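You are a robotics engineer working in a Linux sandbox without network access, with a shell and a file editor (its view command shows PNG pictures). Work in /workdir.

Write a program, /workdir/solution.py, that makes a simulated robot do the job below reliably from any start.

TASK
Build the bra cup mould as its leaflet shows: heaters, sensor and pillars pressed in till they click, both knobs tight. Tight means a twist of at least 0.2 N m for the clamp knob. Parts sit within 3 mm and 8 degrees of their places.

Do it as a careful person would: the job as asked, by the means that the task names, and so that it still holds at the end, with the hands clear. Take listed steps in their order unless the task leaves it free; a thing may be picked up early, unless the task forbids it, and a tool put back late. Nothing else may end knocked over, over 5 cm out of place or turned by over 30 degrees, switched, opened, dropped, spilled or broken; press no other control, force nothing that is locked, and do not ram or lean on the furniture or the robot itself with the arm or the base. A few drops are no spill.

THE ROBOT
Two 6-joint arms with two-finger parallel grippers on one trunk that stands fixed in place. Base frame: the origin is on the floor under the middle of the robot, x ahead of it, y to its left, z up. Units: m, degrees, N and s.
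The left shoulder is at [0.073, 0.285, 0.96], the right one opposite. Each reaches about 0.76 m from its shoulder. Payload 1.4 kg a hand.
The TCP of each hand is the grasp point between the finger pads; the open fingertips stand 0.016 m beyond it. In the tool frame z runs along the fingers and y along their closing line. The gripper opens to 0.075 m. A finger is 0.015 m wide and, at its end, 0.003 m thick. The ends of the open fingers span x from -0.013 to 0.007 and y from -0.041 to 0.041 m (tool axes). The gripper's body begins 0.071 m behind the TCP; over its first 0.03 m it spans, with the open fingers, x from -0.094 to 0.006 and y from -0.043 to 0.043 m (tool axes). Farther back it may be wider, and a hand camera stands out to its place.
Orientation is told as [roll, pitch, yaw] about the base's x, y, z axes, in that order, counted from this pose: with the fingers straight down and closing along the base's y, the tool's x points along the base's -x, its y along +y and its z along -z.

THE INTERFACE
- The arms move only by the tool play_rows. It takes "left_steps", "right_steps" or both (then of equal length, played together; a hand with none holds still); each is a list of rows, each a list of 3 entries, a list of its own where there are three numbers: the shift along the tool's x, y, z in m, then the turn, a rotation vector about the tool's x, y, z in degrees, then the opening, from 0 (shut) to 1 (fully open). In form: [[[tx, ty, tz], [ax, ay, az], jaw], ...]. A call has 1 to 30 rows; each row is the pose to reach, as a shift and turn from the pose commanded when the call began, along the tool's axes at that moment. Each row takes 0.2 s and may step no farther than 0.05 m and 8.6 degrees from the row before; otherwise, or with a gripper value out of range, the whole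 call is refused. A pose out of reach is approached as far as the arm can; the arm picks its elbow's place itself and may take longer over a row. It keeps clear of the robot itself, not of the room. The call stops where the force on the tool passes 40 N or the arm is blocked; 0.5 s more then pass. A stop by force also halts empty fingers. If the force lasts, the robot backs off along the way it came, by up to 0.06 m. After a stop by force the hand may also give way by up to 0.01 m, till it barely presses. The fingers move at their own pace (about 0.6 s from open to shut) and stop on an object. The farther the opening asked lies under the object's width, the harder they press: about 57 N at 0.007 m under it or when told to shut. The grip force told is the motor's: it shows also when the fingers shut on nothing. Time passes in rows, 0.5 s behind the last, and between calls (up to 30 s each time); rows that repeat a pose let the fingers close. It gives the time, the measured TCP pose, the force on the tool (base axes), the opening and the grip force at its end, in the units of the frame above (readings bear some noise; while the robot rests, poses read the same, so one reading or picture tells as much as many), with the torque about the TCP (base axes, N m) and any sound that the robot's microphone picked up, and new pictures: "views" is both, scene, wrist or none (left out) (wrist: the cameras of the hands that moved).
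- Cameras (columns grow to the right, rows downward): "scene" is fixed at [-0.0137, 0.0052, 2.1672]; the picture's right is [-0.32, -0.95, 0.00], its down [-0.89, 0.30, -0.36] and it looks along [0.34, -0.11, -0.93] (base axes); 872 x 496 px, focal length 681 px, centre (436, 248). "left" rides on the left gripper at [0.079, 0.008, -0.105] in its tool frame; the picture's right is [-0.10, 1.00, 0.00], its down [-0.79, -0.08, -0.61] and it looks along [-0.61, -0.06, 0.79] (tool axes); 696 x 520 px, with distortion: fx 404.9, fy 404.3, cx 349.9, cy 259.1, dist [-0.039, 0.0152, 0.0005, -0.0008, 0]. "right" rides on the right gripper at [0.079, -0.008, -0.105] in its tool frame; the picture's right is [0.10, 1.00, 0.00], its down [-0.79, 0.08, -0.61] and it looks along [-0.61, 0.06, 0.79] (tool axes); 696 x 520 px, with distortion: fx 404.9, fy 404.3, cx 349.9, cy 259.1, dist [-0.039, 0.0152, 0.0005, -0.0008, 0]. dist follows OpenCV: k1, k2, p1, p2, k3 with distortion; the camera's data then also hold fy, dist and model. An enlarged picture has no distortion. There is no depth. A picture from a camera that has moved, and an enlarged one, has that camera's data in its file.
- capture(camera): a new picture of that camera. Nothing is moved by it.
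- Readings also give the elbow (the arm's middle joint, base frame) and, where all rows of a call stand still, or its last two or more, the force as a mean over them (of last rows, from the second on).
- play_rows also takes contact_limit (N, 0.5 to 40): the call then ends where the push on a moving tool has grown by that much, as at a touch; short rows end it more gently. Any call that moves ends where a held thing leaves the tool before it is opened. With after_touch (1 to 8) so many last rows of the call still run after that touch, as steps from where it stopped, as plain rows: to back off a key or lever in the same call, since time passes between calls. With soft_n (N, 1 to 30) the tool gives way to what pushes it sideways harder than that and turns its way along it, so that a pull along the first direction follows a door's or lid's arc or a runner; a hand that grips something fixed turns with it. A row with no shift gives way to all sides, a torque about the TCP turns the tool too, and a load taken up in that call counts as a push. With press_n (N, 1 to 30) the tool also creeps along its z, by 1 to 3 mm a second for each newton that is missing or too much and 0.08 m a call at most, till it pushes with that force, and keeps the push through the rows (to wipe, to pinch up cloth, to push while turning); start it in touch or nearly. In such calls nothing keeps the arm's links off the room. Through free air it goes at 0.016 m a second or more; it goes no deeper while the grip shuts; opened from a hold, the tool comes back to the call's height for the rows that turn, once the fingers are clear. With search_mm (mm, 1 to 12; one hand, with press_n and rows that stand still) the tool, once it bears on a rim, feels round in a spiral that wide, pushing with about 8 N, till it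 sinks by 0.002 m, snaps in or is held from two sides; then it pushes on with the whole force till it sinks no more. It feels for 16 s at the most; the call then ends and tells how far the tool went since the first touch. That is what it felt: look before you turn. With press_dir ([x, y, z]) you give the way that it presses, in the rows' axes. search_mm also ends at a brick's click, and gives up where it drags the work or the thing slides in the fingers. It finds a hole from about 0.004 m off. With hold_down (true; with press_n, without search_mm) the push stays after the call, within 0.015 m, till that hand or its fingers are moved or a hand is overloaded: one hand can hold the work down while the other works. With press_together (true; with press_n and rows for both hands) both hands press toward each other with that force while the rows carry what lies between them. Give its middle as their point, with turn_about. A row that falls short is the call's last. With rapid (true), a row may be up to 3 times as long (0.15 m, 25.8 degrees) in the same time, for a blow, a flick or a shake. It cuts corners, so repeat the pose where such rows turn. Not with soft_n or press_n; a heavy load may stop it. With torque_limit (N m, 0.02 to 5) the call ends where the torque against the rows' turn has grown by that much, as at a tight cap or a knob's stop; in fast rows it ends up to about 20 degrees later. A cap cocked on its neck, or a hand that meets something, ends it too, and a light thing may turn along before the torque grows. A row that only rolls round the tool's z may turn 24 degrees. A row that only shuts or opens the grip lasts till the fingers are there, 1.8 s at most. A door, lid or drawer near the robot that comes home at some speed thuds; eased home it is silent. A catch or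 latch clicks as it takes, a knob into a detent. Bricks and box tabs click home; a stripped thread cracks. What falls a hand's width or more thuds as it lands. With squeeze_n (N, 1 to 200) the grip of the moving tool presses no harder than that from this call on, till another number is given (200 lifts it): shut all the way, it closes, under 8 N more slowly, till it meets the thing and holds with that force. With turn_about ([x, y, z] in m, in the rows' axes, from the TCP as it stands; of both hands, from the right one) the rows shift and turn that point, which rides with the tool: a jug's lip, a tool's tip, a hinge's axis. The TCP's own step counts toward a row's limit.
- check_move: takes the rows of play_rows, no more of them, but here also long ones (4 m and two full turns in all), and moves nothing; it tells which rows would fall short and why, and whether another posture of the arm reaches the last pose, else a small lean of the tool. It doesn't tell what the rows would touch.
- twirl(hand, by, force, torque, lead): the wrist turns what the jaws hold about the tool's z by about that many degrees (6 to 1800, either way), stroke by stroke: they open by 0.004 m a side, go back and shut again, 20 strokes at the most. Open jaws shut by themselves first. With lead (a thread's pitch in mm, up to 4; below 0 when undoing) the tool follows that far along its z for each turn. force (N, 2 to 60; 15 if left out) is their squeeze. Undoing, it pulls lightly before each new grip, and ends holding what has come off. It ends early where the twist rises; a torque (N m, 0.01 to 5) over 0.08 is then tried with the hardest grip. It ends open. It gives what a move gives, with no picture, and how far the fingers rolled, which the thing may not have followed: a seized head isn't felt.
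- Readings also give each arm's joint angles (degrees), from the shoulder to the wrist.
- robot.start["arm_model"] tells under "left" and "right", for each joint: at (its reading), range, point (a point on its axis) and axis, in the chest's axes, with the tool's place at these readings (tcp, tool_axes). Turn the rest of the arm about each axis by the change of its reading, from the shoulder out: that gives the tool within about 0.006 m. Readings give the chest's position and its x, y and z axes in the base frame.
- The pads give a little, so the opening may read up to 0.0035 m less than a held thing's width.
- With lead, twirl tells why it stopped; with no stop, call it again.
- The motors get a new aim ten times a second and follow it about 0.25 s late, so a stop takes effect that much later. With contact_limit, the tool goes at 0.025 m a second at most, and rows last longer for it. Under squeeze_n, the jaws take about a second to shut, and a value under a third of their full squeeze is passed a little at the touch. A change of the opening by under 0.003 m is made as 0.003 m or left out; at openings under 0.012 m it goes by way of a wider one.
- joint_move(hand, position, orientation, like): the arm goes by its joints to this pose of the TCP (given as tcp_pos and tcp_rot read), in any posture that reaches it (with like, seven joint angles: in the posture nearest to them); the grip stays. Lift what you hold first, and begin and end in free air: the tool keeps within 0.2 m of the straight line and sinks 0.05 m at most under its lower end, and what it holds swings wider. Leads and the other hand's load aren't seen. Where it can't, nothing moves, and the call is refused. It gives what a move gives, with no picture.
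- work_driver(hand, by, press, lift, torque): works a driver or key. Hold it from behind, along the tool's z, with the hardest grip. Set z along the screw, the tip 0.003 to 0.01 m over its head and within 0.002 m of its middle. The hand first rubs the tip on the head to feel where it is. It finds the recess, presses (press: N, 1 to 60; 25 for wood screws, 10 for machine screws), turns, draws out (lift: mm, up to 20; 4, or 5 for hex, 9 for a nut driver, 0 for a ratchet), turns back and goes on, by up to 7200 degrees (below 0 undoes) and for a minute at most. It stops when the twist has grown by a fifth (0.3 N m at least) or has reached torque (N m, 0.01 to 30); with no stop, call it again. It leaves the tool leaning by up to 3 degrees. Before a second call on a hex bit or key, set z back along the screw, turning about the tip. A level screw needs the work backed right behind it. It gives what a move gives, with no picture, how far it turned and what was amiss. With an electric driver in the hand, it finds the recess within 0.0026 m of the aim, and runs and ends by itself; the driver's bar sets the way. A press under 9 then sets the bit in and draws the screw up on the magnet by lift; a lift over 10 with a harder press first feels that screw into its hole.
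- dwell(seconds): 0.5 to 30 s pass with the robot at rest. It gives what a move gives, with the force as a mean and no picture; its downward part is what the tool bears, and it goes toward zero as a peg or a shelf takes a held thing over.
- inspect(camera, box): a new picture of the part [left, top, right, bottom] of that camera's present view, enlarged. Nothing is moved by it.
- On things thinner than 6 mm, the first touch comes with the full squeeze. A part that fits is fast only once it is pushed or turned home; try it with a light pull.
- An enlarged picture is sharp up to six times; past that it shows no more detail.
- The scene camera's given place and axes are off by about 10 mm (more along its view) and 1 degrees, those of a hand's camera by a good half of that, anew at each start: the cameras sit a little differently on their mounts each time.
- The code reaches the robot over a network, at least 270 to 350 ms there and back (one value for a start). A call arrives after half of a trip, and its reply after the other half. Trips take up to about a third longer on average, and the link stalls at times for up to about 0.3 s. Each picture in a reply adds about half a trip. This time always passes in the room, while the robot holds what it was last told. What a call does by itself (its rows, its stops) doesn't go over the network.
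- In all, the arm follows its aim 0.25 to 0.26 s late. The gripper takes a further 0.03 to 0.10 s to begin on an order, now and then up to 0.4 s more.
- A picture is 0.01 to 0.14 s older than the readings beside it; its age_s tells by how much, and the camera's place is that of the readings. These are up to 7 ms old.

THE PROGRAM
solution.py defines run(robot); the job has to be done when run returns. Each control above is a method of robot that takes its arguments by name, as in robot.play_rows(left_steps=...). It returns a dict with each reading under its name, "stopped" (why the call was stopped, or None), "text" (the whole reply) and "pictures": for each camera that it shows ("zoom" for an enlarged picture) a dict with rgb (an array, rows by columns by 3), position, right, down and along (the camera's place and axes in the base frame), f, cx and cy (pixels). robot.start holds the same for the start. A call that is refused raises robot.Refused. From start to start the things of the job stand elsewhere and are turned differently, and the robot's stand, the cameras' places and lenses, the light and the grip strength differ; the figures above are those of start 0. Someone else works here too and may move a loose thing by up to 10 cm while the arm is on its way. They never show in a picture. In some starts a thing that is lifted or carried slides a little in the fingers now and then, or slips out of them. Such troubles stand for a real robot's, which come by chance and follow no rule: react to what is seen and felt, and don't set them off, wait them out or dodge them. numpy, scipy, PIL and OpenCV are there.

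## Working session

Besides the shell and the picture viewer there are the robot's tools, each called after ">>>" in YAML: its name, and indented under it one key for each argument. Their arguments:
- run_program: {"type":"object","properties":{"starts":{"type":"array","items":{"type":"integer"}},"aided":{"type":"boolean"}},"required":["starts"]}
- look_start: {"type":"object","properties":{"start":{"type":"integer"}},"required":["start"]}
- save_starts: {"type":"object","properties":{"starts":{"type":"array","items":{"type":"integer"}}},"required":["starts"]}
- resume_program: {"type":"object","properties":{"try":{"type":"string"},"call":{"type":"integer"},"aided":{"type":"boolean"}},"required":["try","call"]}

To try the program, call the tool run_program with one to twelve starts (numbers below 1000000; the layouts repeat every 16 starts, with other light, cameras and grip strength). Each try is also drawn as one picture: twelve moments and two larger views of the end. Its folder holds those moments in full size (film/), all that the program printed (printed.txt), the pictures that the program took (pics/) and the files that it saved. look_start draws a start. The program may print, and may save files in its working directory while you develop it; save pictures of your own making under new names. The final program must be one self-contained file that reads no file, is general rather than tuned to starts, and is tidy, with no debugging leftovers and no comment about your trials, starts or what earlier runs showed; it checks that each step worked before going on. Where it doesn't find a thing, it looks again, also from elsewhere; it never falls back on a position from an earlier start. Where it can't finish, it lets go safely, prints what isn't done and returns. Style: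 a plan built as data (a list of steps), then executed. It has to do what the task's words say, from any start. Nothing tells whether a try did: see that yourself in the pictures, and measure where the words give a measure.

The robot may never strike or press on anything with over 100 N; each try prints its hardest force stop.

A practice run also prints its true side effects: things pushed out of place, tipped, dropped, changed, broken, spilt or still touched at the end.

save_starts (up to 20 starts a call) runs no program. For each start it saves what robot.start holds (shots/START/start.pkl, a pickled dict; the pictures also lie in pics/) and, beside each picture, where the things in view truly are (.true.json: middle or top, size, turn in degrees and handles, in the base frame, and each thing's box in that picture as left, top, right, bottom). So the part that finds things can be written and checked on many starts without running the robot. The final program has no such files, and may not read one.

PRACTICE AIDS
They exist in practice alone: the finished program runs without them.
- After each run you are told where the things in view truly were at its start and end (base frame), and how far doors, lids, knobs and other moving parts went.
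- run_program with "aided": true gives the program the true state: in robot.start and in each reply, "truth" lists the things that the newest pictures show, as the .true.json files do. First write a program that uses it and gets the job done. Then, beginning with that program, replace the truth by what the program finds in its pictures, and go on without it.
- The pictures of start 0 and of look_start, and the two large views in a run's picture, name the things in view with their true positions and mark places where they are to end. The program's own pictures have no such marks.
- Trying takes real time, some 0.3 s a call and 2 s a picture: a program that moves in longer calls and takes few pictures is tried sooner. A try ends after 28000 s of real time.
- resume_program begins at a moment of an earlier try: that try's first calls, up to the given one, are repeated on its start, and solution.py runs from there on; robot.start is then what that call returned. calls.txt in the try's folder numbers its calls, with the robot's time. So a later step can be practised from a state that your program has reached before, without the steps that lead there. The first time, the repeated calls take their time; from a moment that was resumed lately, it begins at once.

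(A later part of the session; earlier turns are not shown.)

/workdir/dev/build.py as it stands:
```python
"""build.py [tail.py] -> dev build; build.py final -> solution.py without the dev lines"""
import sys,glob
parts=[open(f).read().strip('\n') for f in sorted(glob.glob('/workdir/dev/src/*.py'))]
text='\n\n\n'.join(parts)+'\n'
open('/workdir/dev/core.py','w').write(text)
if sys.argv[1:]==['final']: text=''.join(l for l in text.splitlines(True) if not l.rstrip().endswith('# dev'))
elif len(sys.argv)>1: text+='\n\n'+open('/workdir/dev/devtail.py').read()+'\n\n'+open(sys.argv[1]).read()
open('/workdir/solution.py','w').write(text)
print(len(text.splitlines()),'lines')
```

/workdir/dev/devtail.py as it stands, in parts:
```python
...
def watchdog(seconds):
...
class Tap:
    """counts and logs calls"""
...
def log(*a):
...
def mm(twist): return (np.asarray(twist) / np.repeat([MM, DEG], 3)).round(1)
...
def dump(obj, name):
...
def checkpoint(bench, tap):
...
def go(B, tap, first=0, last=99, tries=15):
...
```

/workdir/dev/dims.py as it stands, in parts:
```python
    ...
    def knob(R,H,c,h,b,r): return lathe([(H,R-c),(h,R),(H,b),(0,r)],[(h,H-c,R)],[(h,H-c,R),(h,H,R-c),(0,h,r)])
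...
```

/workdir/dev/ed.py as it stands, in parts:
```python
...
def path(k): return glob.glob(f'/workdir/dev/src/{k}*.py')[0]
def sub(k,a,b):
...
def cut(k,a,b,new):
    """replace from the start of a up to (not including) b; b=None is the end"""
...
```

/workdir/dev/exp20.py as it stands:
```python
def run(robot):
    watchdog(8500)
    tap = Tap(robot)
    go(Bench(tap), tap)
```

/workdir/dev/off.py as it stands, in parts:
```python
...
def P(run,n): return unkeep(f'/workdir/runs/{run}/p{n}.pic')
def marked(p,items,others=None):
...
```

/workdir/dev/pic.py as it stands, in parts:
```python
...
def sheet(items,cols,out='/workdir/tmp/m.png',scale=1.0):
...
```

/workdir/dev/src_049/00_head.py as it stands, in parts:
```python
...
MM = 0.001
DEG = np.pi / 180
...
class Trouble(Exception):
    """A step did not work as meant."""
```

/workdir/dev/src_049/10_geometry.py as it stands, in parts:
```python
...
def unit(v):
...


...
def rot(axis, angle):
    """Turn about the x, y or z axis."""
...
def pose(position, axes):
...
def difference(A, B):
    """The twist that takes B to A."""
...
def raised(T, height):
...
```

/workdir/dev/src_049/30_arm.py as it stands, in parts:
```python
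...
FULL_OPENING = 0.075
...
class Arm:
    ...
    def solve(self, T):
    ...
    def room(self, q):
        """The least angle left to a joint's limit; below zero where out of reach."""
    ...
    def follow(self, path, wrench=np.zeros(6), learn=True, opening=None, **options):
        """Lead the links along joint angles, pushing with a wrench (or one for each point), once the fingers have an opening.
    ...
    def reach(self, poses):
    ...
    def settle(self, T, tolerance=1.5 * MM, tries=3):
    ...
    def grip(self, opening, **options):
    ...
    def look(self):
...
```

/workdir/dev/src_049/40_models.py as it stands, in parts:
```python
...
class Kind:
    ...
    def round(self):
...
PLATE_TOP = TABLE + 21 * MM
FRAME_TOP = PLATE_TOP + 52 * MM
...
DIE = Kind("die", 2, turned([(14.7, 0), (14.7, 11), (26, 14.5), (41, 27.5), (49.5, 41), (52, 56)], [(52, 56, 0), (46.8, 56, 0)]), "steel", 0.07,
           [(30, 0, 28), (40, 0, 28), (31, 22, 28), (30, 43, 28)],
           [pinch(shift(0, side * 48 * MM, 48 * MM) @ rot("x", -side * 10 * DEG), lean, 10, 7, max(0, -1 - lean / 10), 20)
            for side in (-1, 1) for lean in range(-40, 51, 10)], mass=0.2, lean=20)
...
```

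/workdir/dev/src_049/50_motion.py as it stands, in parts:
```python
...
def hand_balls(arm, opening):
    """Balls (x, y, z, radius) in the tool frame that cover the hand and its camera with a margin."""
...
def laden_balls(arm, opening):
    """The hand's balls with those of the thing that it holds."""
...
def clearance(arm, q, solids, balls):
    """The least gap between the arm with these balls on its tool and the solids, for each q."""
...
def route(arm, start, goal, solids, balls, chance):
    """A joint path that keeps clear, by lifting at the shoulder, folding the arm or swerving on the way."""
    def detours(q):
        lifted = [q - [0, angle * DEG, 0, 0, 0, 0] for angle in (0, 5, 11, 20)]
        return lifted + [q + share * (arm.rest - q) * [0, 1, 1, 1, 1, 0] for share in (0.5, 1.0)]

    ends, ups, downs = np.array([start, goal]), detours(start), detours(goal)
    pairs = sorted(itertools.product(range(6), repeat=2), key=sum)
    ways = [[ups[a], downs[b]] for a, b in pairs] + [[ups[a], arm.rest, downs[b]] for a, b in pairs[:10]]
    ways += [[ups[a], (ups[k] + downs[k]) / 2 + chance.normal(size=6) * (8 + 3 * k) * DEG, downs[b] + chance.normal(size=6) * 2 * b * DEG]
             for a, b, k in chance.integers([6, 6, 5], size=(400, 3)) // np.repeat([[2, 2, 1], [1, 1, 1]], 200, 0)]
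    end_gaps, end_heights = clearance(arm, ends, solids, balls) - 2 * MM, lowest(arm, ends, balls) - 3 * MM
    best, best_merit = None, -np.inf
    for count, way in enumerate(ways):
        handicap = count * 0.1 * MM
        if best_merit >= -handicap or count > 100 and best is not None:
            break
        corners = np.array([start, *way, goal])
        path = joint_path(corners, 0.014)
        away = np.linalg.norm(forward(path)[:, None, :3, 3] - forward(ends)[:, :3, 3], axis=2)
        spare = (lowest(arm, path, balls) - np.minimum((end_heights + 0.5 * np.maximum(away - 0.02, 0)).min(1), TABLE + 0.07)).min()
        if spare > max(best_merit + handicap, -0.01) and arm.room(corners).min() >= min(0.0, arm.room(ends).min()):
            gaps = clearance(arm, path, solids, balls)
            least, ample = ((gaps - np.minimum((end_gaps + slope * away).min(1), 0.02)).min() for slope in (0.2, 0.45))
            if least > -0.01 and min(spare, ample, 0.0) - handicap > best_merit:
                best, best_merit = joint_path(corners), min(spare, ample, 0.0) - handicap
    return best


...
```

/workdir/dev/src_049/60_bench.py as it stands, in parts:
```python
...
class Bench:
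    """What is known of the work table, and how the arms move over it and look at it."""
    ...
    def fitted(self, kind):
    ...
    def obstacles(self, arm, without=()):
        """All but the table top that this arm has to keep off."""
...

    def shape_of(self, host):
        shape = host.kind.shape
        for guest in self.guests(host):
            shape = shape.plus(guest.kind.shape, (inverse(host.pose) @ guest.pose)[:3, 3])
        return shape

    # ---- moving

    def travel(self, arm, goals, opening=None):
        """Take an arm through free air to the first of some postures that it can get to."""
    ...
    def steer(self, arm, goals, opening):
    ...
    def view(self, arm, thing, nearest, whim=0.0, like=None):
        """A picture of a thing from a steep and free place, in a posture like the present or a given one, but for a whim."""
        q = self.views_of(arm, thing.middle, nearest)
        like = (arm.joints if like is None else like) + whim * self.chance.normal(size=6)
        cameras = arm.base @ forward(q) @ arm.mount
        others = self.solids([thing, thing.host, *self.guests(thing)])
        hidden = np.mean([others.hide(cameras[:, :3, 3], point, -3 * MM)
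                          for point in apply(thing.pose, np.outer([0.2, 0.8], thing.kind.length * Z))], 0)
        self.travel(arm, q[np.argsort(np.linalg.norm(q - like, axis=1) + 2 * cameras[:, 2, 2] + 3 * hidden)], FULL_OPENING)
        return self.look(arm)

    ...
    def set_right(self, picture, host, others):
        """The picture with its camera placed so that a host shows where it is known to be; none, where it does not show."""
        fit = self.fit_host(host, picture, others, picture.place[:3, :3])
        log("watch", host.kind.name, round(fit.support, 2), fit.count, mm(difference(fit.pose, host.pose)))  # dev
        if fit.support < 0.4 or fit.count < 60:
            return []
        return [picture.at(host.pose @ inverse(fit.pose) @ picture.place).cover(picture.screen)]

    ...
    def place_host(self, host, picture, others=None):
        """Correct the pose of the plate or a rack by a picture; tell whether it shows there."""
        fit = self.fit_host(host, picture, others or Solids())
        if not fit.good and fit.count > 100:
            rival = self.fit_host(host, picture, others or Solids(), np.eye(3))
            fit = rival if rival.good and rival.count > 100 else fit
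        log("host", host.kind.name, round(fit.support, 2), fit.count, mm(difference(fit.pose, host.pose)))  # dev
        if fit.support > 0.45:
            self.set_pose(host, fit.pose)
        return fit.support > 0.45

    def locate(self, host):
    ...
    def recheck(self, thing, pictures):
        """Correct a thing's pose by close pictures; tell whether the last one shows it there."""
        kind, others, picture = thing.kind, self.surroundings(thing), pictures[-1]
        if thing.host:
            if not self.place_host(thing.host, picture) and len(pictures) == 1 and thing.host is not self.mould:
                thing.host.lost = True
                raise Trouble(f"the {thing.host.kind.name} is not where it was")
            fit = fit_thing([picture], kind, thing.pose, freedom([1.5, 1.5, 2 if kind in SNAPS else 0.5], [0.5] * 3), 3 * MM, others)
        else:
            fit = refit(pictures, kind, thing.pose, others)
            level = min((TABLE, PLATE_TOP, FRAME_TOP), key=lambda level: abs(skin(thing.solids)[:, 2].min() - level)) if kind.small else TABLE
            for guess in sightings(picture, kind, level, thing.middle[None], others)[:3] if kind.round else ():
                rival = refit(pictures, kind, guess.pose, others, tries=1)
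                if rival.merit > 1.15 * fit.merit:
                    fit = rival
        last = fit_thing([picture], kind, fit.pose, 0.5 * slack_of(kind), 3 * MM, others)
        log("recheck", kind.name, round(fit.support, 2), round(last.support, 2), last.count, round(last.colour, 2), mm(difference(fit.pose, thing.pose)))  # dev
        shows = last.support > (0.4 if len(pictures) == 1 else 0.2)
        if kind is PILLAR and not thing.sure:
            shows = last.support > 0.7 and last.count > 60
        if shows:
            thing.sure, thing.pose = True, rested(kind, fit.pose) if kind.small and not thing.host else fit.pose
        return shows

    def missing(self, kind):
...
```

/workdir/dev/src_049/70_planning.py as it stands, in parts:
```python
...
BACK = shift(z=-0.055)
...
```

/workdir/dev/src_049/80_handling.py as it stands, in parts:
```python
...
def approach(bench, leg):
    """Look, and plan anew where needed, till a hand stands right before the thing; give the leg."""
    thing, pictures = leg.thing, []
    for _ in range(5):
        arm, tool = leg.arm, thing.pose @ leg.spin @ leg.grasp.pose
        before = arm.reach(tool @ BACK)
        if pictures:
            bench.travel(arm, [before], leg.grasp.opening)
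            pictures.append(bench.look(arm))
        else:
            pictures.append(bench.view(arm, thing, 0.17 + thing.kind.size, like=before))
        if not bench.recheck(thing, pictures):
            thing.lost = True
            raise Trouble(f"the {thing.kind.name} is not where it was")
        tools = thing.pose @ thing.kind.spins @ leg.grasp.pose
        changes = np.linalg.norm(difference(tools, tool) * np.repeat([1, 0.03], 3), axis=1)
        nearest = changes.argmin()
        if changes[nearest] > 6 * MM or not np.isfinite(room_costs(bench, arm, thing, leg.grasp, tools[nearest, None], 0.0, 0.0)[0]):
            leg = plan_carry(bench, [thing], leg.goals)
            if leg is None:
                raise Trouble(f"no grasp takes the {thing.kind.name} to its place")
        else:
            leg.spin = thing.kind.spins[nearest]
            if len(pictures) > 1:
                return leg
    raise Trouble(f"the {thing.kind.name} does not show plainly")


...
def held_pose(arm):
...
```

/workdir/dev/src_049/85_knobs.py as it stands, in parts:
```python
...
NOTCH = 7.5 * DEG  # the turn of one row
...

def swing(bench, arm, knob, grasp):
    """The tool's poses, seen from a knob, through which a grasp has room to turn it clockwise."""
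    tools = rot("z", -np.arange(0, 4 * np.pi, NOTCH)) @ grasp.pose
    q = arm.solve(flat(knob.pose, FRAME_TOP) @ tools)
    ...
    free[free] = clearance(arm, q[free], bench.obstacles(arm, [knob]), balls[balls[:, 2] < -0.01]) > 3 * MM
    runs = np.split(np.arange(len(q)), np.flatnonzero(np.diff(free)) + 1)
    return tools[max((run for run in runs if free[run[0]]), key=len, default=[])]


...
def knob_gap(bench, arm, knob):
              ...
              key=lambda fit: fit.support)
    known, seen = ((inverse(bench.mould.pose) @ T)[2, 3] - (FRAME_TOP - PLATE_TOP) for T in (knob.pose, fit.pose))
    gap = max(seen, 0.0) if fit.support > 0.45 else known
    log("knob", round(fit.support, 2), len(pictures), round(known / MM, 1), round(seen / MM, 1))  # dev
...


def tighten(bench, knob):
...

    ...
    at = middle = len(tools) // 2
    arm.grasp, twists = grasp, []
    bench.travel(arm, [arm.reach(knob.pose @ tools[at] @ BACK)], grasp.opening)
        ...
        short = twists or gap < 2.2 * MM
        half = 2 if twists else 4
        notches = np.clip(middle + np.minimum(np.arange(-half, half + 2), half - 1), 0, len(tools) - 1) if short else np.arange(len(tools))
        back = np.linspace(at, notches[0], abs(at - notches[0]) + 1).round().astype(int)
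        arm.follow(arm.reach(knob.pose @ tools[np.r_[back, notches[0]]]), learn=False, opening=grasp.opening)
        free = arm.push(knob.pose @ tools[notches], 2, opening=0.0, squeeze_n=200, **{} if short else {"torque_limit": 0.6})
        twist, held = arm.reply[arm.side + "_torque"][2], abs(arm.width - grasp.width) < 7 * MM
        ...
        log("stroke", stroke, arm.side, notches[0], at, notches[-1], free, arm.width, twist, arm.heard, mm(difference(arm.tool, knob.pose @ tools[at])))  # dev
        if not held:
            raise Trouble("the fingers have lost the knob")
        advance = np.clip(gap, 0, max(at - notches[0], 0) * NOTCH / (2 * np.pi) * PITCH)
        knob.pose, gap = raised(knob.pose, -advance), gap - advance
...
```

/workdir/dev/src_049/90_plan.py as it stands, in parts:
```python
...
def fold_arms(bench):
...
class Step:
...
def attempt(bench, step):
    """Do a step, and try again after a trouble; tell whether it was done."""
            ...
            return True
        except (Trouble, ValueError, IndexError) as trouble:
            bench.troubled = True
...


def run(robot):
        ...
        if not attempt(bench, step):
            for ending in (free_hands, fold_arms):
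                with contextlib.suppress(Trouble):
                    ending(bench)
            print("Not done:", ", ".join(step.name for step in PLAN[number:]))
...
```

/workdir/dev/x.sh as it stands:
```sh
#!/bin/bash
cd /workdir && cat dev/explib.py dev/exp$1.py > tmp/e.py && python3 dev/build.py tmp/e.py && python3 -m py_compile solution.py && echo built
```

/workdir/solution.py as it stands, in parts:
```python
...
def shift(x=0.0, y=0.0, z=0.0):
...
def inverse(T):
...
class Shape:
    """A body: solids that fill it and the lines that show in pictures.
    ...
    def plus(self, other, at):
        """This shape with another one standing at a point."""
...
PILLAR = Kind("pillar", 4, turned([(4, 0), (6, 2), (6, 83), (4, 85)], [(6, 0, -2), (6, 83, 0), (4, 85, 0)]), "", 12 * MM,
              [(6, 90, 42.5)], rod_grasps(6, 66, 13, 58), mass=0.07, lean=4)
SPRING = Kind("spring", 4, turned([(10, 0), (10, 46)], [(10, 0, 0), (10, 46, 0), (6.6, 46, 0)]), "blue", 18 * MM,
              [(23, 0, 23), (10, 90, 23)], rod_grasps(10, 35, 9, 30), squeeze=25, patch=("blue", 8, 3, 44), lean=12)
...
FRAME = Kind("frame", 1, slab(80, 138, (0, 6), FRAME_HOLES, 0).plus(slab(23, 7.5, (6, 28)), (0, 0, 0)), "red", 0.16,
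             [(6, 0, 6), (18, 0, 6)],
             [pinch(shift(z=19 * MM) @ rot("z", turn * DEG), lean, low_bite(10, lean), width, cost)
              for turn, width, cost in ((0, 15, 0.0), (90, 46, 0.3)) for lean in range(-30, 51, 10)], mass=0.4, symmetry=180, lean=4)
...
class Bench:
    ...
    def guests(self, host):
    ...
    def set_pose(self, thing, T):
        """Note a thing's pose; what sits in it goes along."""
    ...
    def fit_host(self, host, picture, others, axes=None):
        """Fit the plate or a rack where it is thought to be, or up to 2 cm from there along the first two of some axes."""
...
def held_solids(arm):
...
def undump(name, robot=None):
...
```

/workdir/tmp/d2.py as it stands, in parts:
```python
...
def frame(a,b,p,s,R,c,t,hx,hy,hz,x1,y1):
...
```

```bash
cd /workdir; cat dev/off.py dev/ed.py dev/world.py | head -90; cat dev/sim.py | head -80; cat dev/explib.py
```

```text
import sys,glob; sys.path[:0]=['/workdir','/workdir/dev']
import solution; from pic import *
solution.log=lambda *a:None
def load(run,n=None):
    fs=sorted(glob.glob(f'/workdir/runs/{run}/cp*.pkl'),key=lambda f:int(f.split('/cp')[-1][:-4]))
    return upgrade(undump(f'/workdir/runs/{run}/'+(f'cp{n}.pkl' if isinstance(n,int) else n) if n else fs[-1]))
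def sides(run): return {int(l.split()[0][1:]):l.split("'")[3] for l in open(f'/workdir/runs/{run}/log.txt') if ' capture ' in l}
def P(run,n): return unkeep(f'/workdir/runs/{run}/p{n}.pic')
def marked(p,items,others=None):
    im=p.rgb.copy()
    for shape,T in items:
        pts,px,n,sg=shape.trace(p,T,others)
        if len(px)<2: continue
        gap,st=p.edges(px,n,sg,2.0)
        for v,g,s in zip(px,gap,st): cv2.circle(im,tuple(int(x) for x in v*8),9,(0,255,0) if abs(g)<1 and s>0.6*EDGE else (255,0,255),-1,cv2.LINE_AA,3)
    return im
import glob
def path(k): return glob.glob(f'/workdir/dev/src/{k}*.py')[0]
def sub(k,a,b):
    f=path(k) if k[0].isdigit() else k; s=open(f).read(); assert s.count(a)>=1,(f,a); open(f,'w').write(s.replace(a,b))
def cut(k,a,b,new):
    """replace from the start of a up to (not including) b; b=None is the end"""
    f=path(k) if k[0].isdigit() else k; s=open(f).read(); i=s.index(a); j=s.index(b,i+1) if b else len(s); open(f,'w').write(s[:i]+new+s[j:])
"""offline benches from true layouts"""
import sys; sys.path[:0]=['/workdir/dev']
from off import *
import copy
LAY=undump('/workdir/tmp/layouts.pkl')
def bench_of(s,lay=None):
    L=lay or LAY[s%16]; B=load('046_start6')
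    for a in B.arms:
        a.errors=a.errors*0; a.rest=watching_posture(a,L['plate'][:3,3]); a.motors=a.rest.copy(); a.command=a.rest.copy(); a.held=None; a.lost=False; a.width=a.opening=FULL_OPENING
    B.mould=Thing(PLATE,flat(L['plate'],PLATE_TOP),sure=True,done=True); B.things=[B.mould]; B.table=B.mould.pose
    B.leaflet=LEAFLET.solids.at(L['leaflet']); B.front=(inverse(flat(B.table,TABLE))@L['leaflet'])[0,3]-LEAFLET_SETBACK
    for k,T in L['things']:
        t=Thing(k,T,2.0,sure=True); B.things.append(t)
        if k is RACK: B.things+=[Thing(PILLAR,p.pose,2.0,t,sure=True) for p in B.seats(t,PILLAR)]
    B.left_end=.5; B.rack_home=B.loose(RACK)[0].pose
    for t in B.loose(FRAME)+B.loose(DIE): B.left_end=max(B.left_end,apply(inverse(B.table),skin(t.solids))[:,1].max())
    spots=np.stack(grid(np.arange(0.1,1.1,0.015),np.arange(-1.0,0.7,0.015),[TABLE]),1)
    B.spots=spots[B.on_table(spots,-0.03)&(B.leaflet.distance(spots)>0.005)]
    B.bare=np.where(B.on_table(B.spots)&(B.solids().distance(B.spots+.012*Z)>.004),1.,-1.)
    B.chance=np.random.default_rng(s)
    return B
if __name__=='__main__':
    from top import top
    sheet([(s,top(bench_of(int(s)),k=330)[:,30:-20]) for s in sys.argv[1:]],4)
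"""offline planning run: things are teleported, but routes and views are planned"""
import sys; sys.path[:0]=['/workdir/dev']
from world import *
import solution as S
OUT=[]
def goto(B,arm,qs,opening):
    for q in qs[:6]:
        if route(arm,arm.joints,q,B.obstacles(arm),laden_balls(arm,opening),B.chance) is not None:
            for _ in range(3): arm.motors=arm.motors+q-arm.joints; arm.command=arm.motors.copy()
            return
    raise Trouble('no free way')
def steer(B,arm,goals,opening): goto(B,arm,goals,opening); arm.opening=arm.width=opening
def to(arm,T): q=arm.reach(T); arm.motors=q.copy(); arm.command=q.copy()
ROUTES=True
def fake_carry(B,leg):
    t,arm=leg.thing,leg.arm; tool=t.pose@leg.spin@leg.grasp.pose
    if ROUTES:
        B.view(arm,t,0.17+t.kind.size,like=arm.reach(tool@BACK)); B.travel(arm,[arm.reach(tool@BACK)],leg.grasp.opening)
        to(arm,raised(tool,sunk_depth(t)+HOVER)); arm.held,arm.grasp,arm.width=t,leg.grasp,leg.grasp.width; arm.opening=0.0
        try: B.travel(arm,[lookout(B,arm,leg.place)])
        finally: arm.held=None
        to(arm,leg.place.tool(leg.grasp)@BACK); arm.width=arm.opening=leg.grasp.opening
    t.pose,t.host=leg.place.pose,leg.place.host
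    if leg.last and t.host is B.mould: t.done=True
    w={None:'t',PLATE:'P' if t.done else 'p',RACK:'r',DIE_RACK:'d'}[t.host and t.host.kind]
    OUT.append(f"{t.kind.name[:2]}{arm.side[0] if leg.grasp.firm else arm.side[0].upper()}>{w}"+(f'({leg.cost:.0f})' if leg.cost>5.5 and leg.last or leg.cost>11 else ''))
    if t.kind is KNOB and t.done: OUT.append(f'[{len(plan_strokes(B,t)[2])}]')
    return leg.last
def fake_drag(B,leg,way):
    r=leg.thing.host; B.set_pose(r,dragged(r.pose,leg.thing.middle,way)); OUT.append(f'DRAG{(way[:2]/MM).round()}')
S.carry=fake_carry; S.drag=fake_drag; Bench.steer=steer; Bench.look=lambda *a:None; S.recover=lambda B:setattr(B,'troubled',False)
def note(B,step,e): OUT.append(f'!![{step.name}: {e}]'); dump(B,f'/workdir/tmp/fail{B.name}.pkl')
S.note_trouble=note; S.print=lambda *a:None
def random_layout(seed):
    g=np.random.default_rng(seed); L=LAY[seed%16]; things=[(k,T) for k,T in L['things'] if not k.small]; B=bench_of(seed,dict(L,things=things))
    for k in (HEATER,SENSOR,SPRING,KNOB):
        for _ in range(k.count):
            for _ in range(999):
                o=LAY[g.integers(16)]; c=[T for kk,T in o['things'] if kk.small]; p=(L['plate']@inverse(o['plate'])@c[g.integers(len(c))])[:3,3]+g.normal(size=3)*.03
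                t=Thing(k,shift(*p[:2],TABLE)@rot('z',g.uniform(0,7))@rest_pose(*k.rests[0]))
                if B.on_table(p[None],.02)[0] and min(np.linalg.norm(t.middle[:2]-a.base[:2,3]) for a in B.arms)<.705 and (B.solids()+box((0,.3),(-.21,.21),(0,.1)).at(L['leaflet'])).distance(skin(t.solids)).min()>.008: break
            B.things.append(t); things.append((k,t.pose))
    return dict(L,things=things)
def play(s):
    OUT.clear(); B=bench_of(s,random_layout(s) if s>=16 else None); B.name=s; t0=time.time(); ok=True
    for step in PLAN[2:]:
        if not S.attempt(B,replace(step,tries=2)): ok=False; break
    o=' '.join(OUT)
    import re
    print(s,rss(),"MB","ok" if ok else "FAIL",len([x for x in OUT if '>' in x]),'legs',f'{time.time()-t0:.0f}s',re.sub(r'\b(pi|di|sp)[rl]>P ','',o+' '),flush=True)
if __name__=='__main__':
    if 'v' in sys.argv: S.log=print
    if 'q' in sys.argv: ROUTES=False
    for s in sys.argv[1:]:
        if s.isdigit(): play(int(s))
def resume(robot, n, run):
    tap = Tap(robot, n); B = upgrade(undump(f'/workdir/runs/{run}/cp{n}.pkl', tap)); return tap, B, B.arms[0], B.arms[1]
```

```bash
cd /workdir; cat > tmp/w1.py <<'EOF'
import sys; sys.path[:0]=['/workdir/dev']
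from off import *
import solution as S, glob, re
ims=[]
for s in (19,22,23,24,25,26,30,31,34,37,61):
    run=f'049_start{s}'; out=[]
    for f in sorted(glob.glob(f'runs/{run}/aim*.pkl'),key=lambda f:int(f.split('aim')[-1][:-4])):
        n=int(f.split('aim')[-1][:-4]); B=undump(f); arm,place=B.aim
        if arm.held.kind not in (FRAME,) or place.host is not B.mould: continue
        try: p=P(run,n+2)
        except Exception: continue
        host=B.mould; others=held_solids(arm)
        res=[]
        for mode in (0,1,2):
            def shape_of(host):
                shape=host.kind.shape
                for g in B.guests(host):
                    sh=g.kind.shape
                    if mode and g.kind is SPRING or mode==2 and g.kind is PILLAR: sh=Shape(sh.solids)
                    shape=shape.plus(sh,(inverse(host.pose)@g.pose)[:3,3])
                return shape
            B.shape_of=shape_of
            fit=B.fit_host(host,p,others,p.place[:3,:3]); res.append(f'{fit.support:.2f}/{fit.count}')
            if mode==0 and len(ims)<2 and s in (30,25) and not out: ims.append((n,marked(p,[(shape_of(host),fit.pose)],others)))
            if mode==1:
                T=host.pose; B.set_pose(host,shift(.035,.02)@T); w=B.fit_host(host,p,others,p.place[:3,:3]); B.set_pose(host,T); res.append(f'(wrong {w.support:.2f})')
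        out.append(' '.join(res))
    print(s,' | '.join(out),flush=True)
sheet(ims,2,scale=1.0)
EOF
timeout 550 python3 tmp/w1.py
```

```text
19 0.50/473 0.66/317 (wrong 0.28) 0.67/301
22 0.48/820 0.54/562 (wrong 0.23) 0.56/461 | 0.49/939 0.54/666 (wrong 0.22) 0.59/512
23 0.49/764 0.52/525 (wrong 0.21) 0.56/420
24 0.48/897 0.50/611 (wrong 0.33) 0.53/490 | 0.46/989 0.50/699 (wrong 0.35) 0.53/538
25 0.43/1090 0.47/753 (wrong 0.16) 0.47/624
26 0.49/677 0.49/448 (wrong 0.23) 0.51/386
30 0.41/1005 0.47/694 (wrong 0.24) 0.52/568 | 0.42/1039 0.45/725 (wrong 0.19) 0.50/588 | 0.42/1043 0.42/730 (wrong 0.14) 0.51/591 | 0.42/1004 0.46/696 (wrong 0.24) 0.50/566
31 0.48/875 0.48/633 (wrong 0.24) 0.55/481 | 0.48/842 0.47/608 (wrong 0.26) 0.53/465
34 0.44/1104 0.40/760 (wrong 0.19) 0.52/601
37 0.44/1095 0.46/772 (wrong 0.15) 0.51/610
61 0.61/595 0.69/369 (wrong 0.27) 0.71/335Traceback (most recent call last):
  File "/workdir/tmp/w1.py", line 29, in <module>
    sheet(ims,2,scale=1.0)
    ~~~~~^^^^^^^^^^^^^^^^^
  File "/workdir/dev/pic.py", line 6, in sheet
    im=np.ascontiguousarray(cv2.resize(im,None,fx=scale,fy=scale,interpolation=cv2.INTER_AREA)); cv2.putText(im,name,(3,14),0,0.45,(255,255,0),1); ims.append(im)
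                                                                                                 ~~~~~~~~~~~^^^^^^^^^^^^^^^^^^^^^^^^^^^^^^^^^^^^^
cv2.error: OpenCV(4.12.0) :-1: error: (-5:Bad argument) in function 'putText'
> Overload resolution failed:
>  - Can't convert object to 'str' for 'text'
>  - Can't convert object to 'str' for 'text'
```

View /workdir/tmp/m.png

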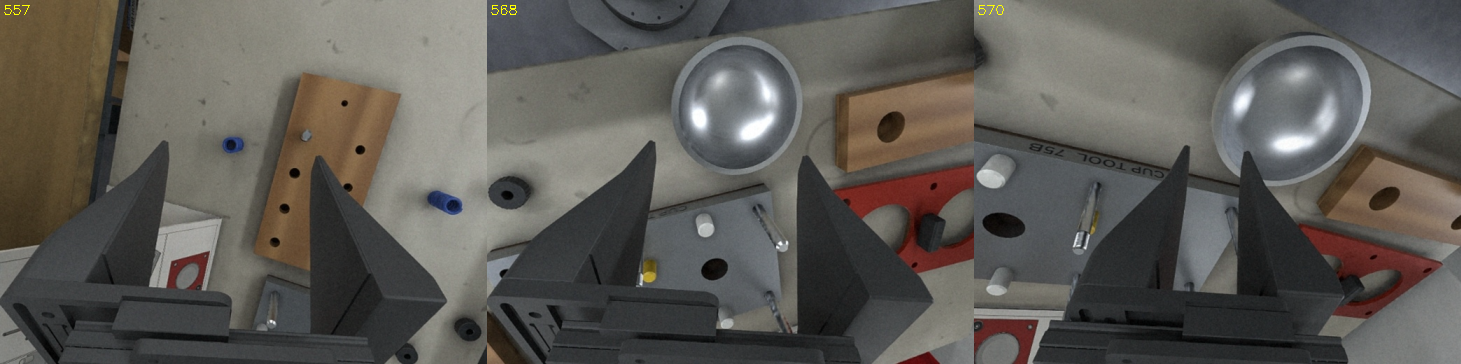

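```bash
cd /workdir; cat > tmp/ed17.py <<'EOF'
import sys; sys.path[:0]=['/workdir/dev']
from ed import *
sub('60','''    def shape_of(self, host):
        shape = host.kind.shape
        for guest in self.guests(host):
            shape = shape.plus(guest.kind.shape, (inverse(host.pose) @ guest.pose)[:3, 3])
        return shape
''','''    def shape_of(self, host):
        """A host with what sits in it; a spring there only hides things."""
        shape = host.kind.shape
        for guest in self.guests(host):
            part = Shape(SPRING.shape.solids) if guest.kind is SPRING else guest.kind.shape
            shape = shape.plus(part, (inverse(host.pose) @ guest.pose)[:3, 3])
        return shape
''')
sub('60','''        self.travel(arm, q[np.argsort(np.linalg.norm(q - like, axis=1) + 2 * cameras[:, 2, 2] + 3 * hidden)], FULL_OPENING)
''','''        end_on = (thing.kind is PILLAR) * (np.abs(unit(cameras[:, :3, 3] - thing.middle) @ thing.pose[:3, 2]) > np.cos(20 * DEG))
        self.travel(arm, q[np.argsort(np.linalg.norm(q - like, axis=1) + 2 * cameras[:, 2, 2] + 3 * hidden + 2 * end_on)], FULL_OPENING)
''')
sub('60','if fit.support < 0.4 or fit.count < 60:','if fit.support < (0.35 if fit.count > 300 else 0.4) or fit.count < 60:')
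sub('60','''        if fit.support > 0.45:
            self.set_pose(host, fit.pose)
        return fit.support > 0.45
''','''        shows = fit.support > 0.45 and fit.count > 30
        if shows:
            self.set_pose(host, fit.pose)
        return shows
''')
sub('60','shows = last.support > 0.7 and last.count > 60','shows = last.support > 0.6 and last.count > (25 if thing.host else 80)')
cut('80','    thing, pictures = leg.thing, []\n','        tools = thing.pose @','''    thing, pictures, doubted = leg.thing, [], False
    for _ in range(7):
        arm, tool = leg.arm, thing.pose @ leg.spin @ leg.grasp.pose
        before = arm.reach(tool @ BACK)
        if pictures:
            bench.travel(arm, [before], leg.grasp.opening)
            pictures.append(bench.look(arm))
        else:
            pictures.append(bench.view(arm, thing, 0.17 + thing.kind.size, 1.0 * doubted, before))
        if not bench.recheck(thing, pictures):
            if doubted:
                thing.lost = True
                raise Trouble(f"the {thing.kind.name} is not where it was")
            pictures, doubted = [], True
            continue
''')
sub('50','size=(400, 3)) // np.repeat([[2, 2, 1], [1, 1, 1]], 200, 0)]','size=(1000, 3)) // np.repeat([[2, 2, 1], [1, 1, 1]], [200, 800], 0)]')
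cut('85','def swing(','    runs = np.split','''def known_gap(bench, T):
    """How far a knob at a pose is over the frame."""
    return (inverse(bench.mould.pose) @ T)[2, 3] - (FRAME_TOP - PLATE_TOP)


def swing(bench, arm, knob, grasp):
    """The tool's poses, seen from a knob, through which a grasp has room to turn it clockwise all the way down."""
    tools = rot("z", -np.arange(0, 4 * np.pi, NOTCH)) @ grasp.pose
    q = arm.solve(raised(knob.pose, -known_gap(bench, knob.pose)) @ tools)
    balls = hand_balls(arm, grasp.opening)
    free = np.minimum(arm.room(q), arm.room(arm.solve(knob.pose @ tools))) > 4 * DEG
    free[free] = clearance(arm, q[free], bench.obstacles(arm, [knob]), balls[balls[:, 2] < -0.01]) > 3 * MM
''')
sub('85','''    known, seen = ((inverse(bench.mould.pose) @ T)[2, 3] - (FRAME_TOP - PLATE_TOP) for T in (knob.pose, fit.pose))
''','''    known, seen = known_gap(bench, knob.pose), known_gap(bench, fit.pose)
''')
sub('85','arm.grasp, twists = grasp, []','arm.grasp, twists, misses = grasp, [], 0')
sub('85','half = 2 if twists else 4','half = 2 + len(twists) // 4 if twists else 4')
sub('85','''notches[0]]]), learn=False, opening=grasp.opening)
''','''notches[0]]]), opening=grasp.opening)
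        log("back", mm(difference(arm.tool, knob.pose @ tools[notches[0]])))  # dev
        arm.settle(knob.pose @ tools[notches[0]], 5 * MM, 2)
''')
sub('85','''        if not held:
            raise Trouble("the fingers have lost the knob")
''','''        misses = 0 if held else misses + 1
        if misses > 1:
            raise Trouble("the fingers have lost the knob")
        if misses:
            continue
''')
sub('90','except (Trouble, ValueError, IndexError) as trouble:','except Exception as trouble:')
sub('90','''            for ending in (free_hands, fold_arms):
                with contextlib.suppress(Trouble):
''','''            for ending in (free_hands, free_hands, fold_arms):
                with contextlib.suppress(Exception):
''')
EOF
python3 tmp/ed17.py && cat dev/src/10_geometry.py && python3 dev/build.py dev/exp20.py && (timeout 500 python3 dev/sim.py 0 2 5 | cut -c1-400)
```

```text
# ------------------------------------------------------------------ geometry


def unit(v):
    return v / np.maximum(np.linalg.norm(v, axis=-1, keepdims=True), 1e-12)


def shift(x=0.0, y=0.0, z=0.0):
    x, y, z = np.broadcast_arrays(x, y, z)
    T = np.tile(np.eye(4), x.shape + (1, 1))
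    T[..., 0, 3], T[..., 1, 3], T[..., 2, 3] = x, y, z
    return T


def rot(axis, angle):
    """Turn about the x, y or z axis."""
    i, j = {"x": (1, 2), "y": (2, 0), "z": (0, 1)}[axis]
    T = np.tile(np.eye(4), np.shape(angle) + (1, 1))
    T[..., i, i] = T[..., j, j] = np.cos(angle)
    T[..., j, i], T[..., i, j] = np.sin(angle), -np.sin(angle)
    return T


def pose(position, axes):
    T = shift(*position)
    T[:3, :3] = axes
    return T


def inverse(T):
    return np.linalg.inv(T)


def apply(T, points):
    return points @ np.swapaxes(T[..., :3, :3], -1, -2) + T[..., None, :3, 3]


def moved(T, twist):
    """T shifted by twist[:3] and turned about its own origin by twist[3:], in world axes."""
    return pose(T[:3, 3] + twist[:3], Rotation.from_rotvec(twist[3:]).as_matrix() @ T[:3, :3])


def difference(A, B):
    """The twist that takes B to A."""
    turn = Rotation.from_matrix(A[..., :3, :3] @ np.swapaxes(B[..., :3, :3], -1, -2)).as_rotvec()
    return np.concatenate([A[..., :3, 3] - B[..., :3, 3], turn], -1)


def between(A, B, count):
    """Poses on the straight way from A to B, without A."""
    twist = difference(B, A)
    return np.array([moved(A, twist * k / count) for k in range(1, count + 1)])


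def raised(T, height):
    return shift(z=height) @ T


def flat(T, height=0.0):
    """The pose laid level at a height."""
    return shift(*T[:2, 3], height) @ rot("z", np.arctan2(T[1, 0], T[0, 0]))


def angle_between(a, b):
    return np.arccos(np.clip(np.sum(unit(a) * unit(b), -1), -1, 1))


def tool_axes(heading, tilt, spin=0.0):
    """Fingers down, leaning by tilt toward heading with the camera below, then spun."""
    return rot("z", heading) @ rot("y", np.pi - tilt) @ rot("z", spin)


def grid(*values):
    return [v.ravel() for v in np.meshgrid(*values, indexing="ij")]


class Solids:
    """A set of boxes and cylinders, with signed distances and sight lines."""

    def __init__(self, poses=(), halves=(), rounds=()):
        self.poses = np.reshape(poses, (-1, 4, 4))
        self.halves = np.reshape(halves, (-1, 3))
        self.rounds = np.array(rounds, bool)

    def __add__(self, other):
        return Solids(np.r_[self.poses, other.poses], np.r_[self.halves, other.halves],
                      np.r_[self.rounds, other.rounds])

    def at(self, T):
        return Solids(T @ self.poses, self.halves, self.rounds)

    def distance(self, points, far=0.06):
        """Distance of each point from the nearest solid, told up to far."""
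        cloud = points.reshape(-1, 3)
        result = np.full(len(cloud), far)
        x, y, z = np.ascontiguousarray(cloud.T)
        for T, half, is_round in zip(self.poses, self.halves, self.rounds):
            span = np.abs(T[:3, :3]) @ half + far
            near = np.flatnonzero((np.abs(z - T[2, 3]) < span[2]) & (np.abs(x - T[0, 3]) < span[0])
                                  & (np.abs(y - T[1, 3]) < span[1]))
            if len(near):
                local = np.abs((cloud[near] - T[:3, 3]) @ T[:3, :3])
                if is_round:
                    local[:, 0], local[:, 1] = np.hypot(local[:, 0], local[:, 1]), -1.0
                out = local - half
                gap = np.linalg.norm(np.maximum(out, 0), axis=1) + np.minimum(out.max(1), 0)
                result[near] = np.minimum(result[near], gap)
        return result.reshape(points.shape[:-1])

    def hide(self, points, eye, depth=0.3 * MM):
        """Which points lie behind a solid that is shrunk by depth, seen from the eye."""
        axes, half = self.poses[:, :3, :3], (self.halves - depth)[:, None]
        start = (points - self.poses[:, None, :3, 3]) @ axes
        way = (eye - points) @ axes + 1e-12
        enter, leave = (-start - half * np.sign(way)) / way, (-start + half * np.sign(way)) / way
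        a, b = np.sum(way[..., :2] ** 2, 2), np.sum((start * way)[..., :2], 2)
        root = np.sqrt(np.maximum(b * b - a * (np.sum(start[..., :2] ** 2, 2) - half[..., 0] ** 2), 0))
        enter[self.rounds, :, :2] = ((-b - root) / a)[self.rounds, :, None]
        leave[self.rounds, :, :2] = ((-b + root) / a)[self.rounds, :, None]
        return np.any(np.maximum(enter.max(2), 0.002) < np.minimum(leave.min(2), 0.9), 0)


def box(x, y, z):
    """A box from its three ranges."""
    span = np.array([x, y, z], float)
    return Solids([shift(*span.mean(1))], [(span[:, 1] - span[:, 0]) / 2], [False])


def cylinder(radius, z, x=0.0, y=0.0):
    return Solids([shift(x, y, (z[0] + z[1]) / 2)], [[radius, radius, (z[1] - z[0]) / 2]], [True])
2816 lines
0 220 MB ok 25 legs 61s DRAG[-28.  16.] pir>t(9) heR>t(9) heR>t(7) seR>t(6) her>P her>p her>P her>P(7) heR>t her>P(6) ser>t ser>P frr>P knr>P [20] knr>P [20] 
2 220 MB ok 24 legs 36s her>r(14) her>P(7) her>t her>P(6) her>t her>P(6) her>t her>P ser>P(6) pir>P(6) pir>P(6) pir>P(6) pir>P(6) knr>t frl>t frr>P knr>P [11] knr>P [20] 
5 220 MB ok 24 legs 51s her>P(6) her>t her>P(7) her>t hel>P her>t(11) her>P(6) ser>t ser>P dir>P(6) spR>t frl>t frr>P knr>P [20] knr>P [20] 
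```

```bash
cd /workdir; cat >> dev/devtail.py <<'EOF'

DROPS = []   # kinds whose next carry ends in a drop (practice only)
def inject_drops(seed):
    g = np.random.default_rng(seed); steer = Bench.steer
    def dropping(B, arm, goals, opening):
        if arm.held and DROPS and arm.held.kind is DROPS[0] and arm.held.host is None and arm.loaded and getattr(arm, 'fresh', False):
            path = route(arm, arm.joints, goals[0], B.obstacles(arm), laden_balls(arm, arm.width), B.chance)
            if path is not None:
                DROPS.pop(0); arm.follow(path[:max(2, int(len(path) * g.uniform(0.25, 0.95)))])
                log('DROP', arm.held.kind.name, arm.robot.n, (held_pose(arm)[:3, 3] / MM).round())
                arm.grip(min(arm.width + 0.012, 0.075)); arm.grip(0)
                arm.width = 0.0
                raise Trouble(f'the {arm.held.kind.name} has slipped out (injected)')
        arm.fresh = False
        return steer(B, arm, goals, opening)
    Bench.steer = dropping
    lift_ = globals()['lift']
    def lifting(B, arm):
        lift_(B, arm); arm.fresh = True
    globals()['lift'] = lifting
def limit_searches(calls):
    search, look = Bench.search, Bench.look
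    def searching(B, kind, near=None):
        B.search_from = B.arms[0].robot.n; log('SEARCH', kind.name, B.search_from)
        try: return search(B, kind, near)
        finally: log('SEARCHED', kind.name, B.arms[0].robot.n - B.search_from, 'missing', B.missing(kind)); B.search_from = None
    def looking(B, arm):
        if getattr(B, 'search_from', None) and arm.robot.n - B.search_from > calls: raise GiveUp
        return look(B, arm)
    Bench.search, Bench.look = searching, looking
class GiveUp(BaseException): pass
EOF
cat > dev/exp21.py <<'EOF'
def run(robot):
    watchdog(3300)
    tap = Tap(robot); B = Bench(tap)
    if not go(B, tap, 0, 2): return
    inject_drops(int(robot.start['right_tcp_pos'][0] * 1e4)); limit_searches(70)
    for kind, number in ((PILLAR, 1), (PILLAR, 2), (SPRING, 1), (DIE, 1), (PILLAR, 3)):
        if tap.n > 560: break
        DROPS[:] = [kind]; log('STEP', kind.name, number, tap.n)
        try: ok = attempt(B, Step(f'{kind.name} {number}', fit_part, (kind, B.fitted(kind) + 1), tries=5))
        except GiveUp:
            ok = False; print('gave up search', kind.name); dump(B, f'end{tap.n}.pkl')
            B.things = [t for t in B.things if t.sure and not t.lost]
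        checkpoint(B, tap); print(kind.name, number, ok, tap.n)
        if not ok and not B.fitted(PILLAR) and kind is PILLAR and number == 2: break
    fold_arms(B)
EOF
dev/x.sh 21
```

```text
2860 lines
built
```

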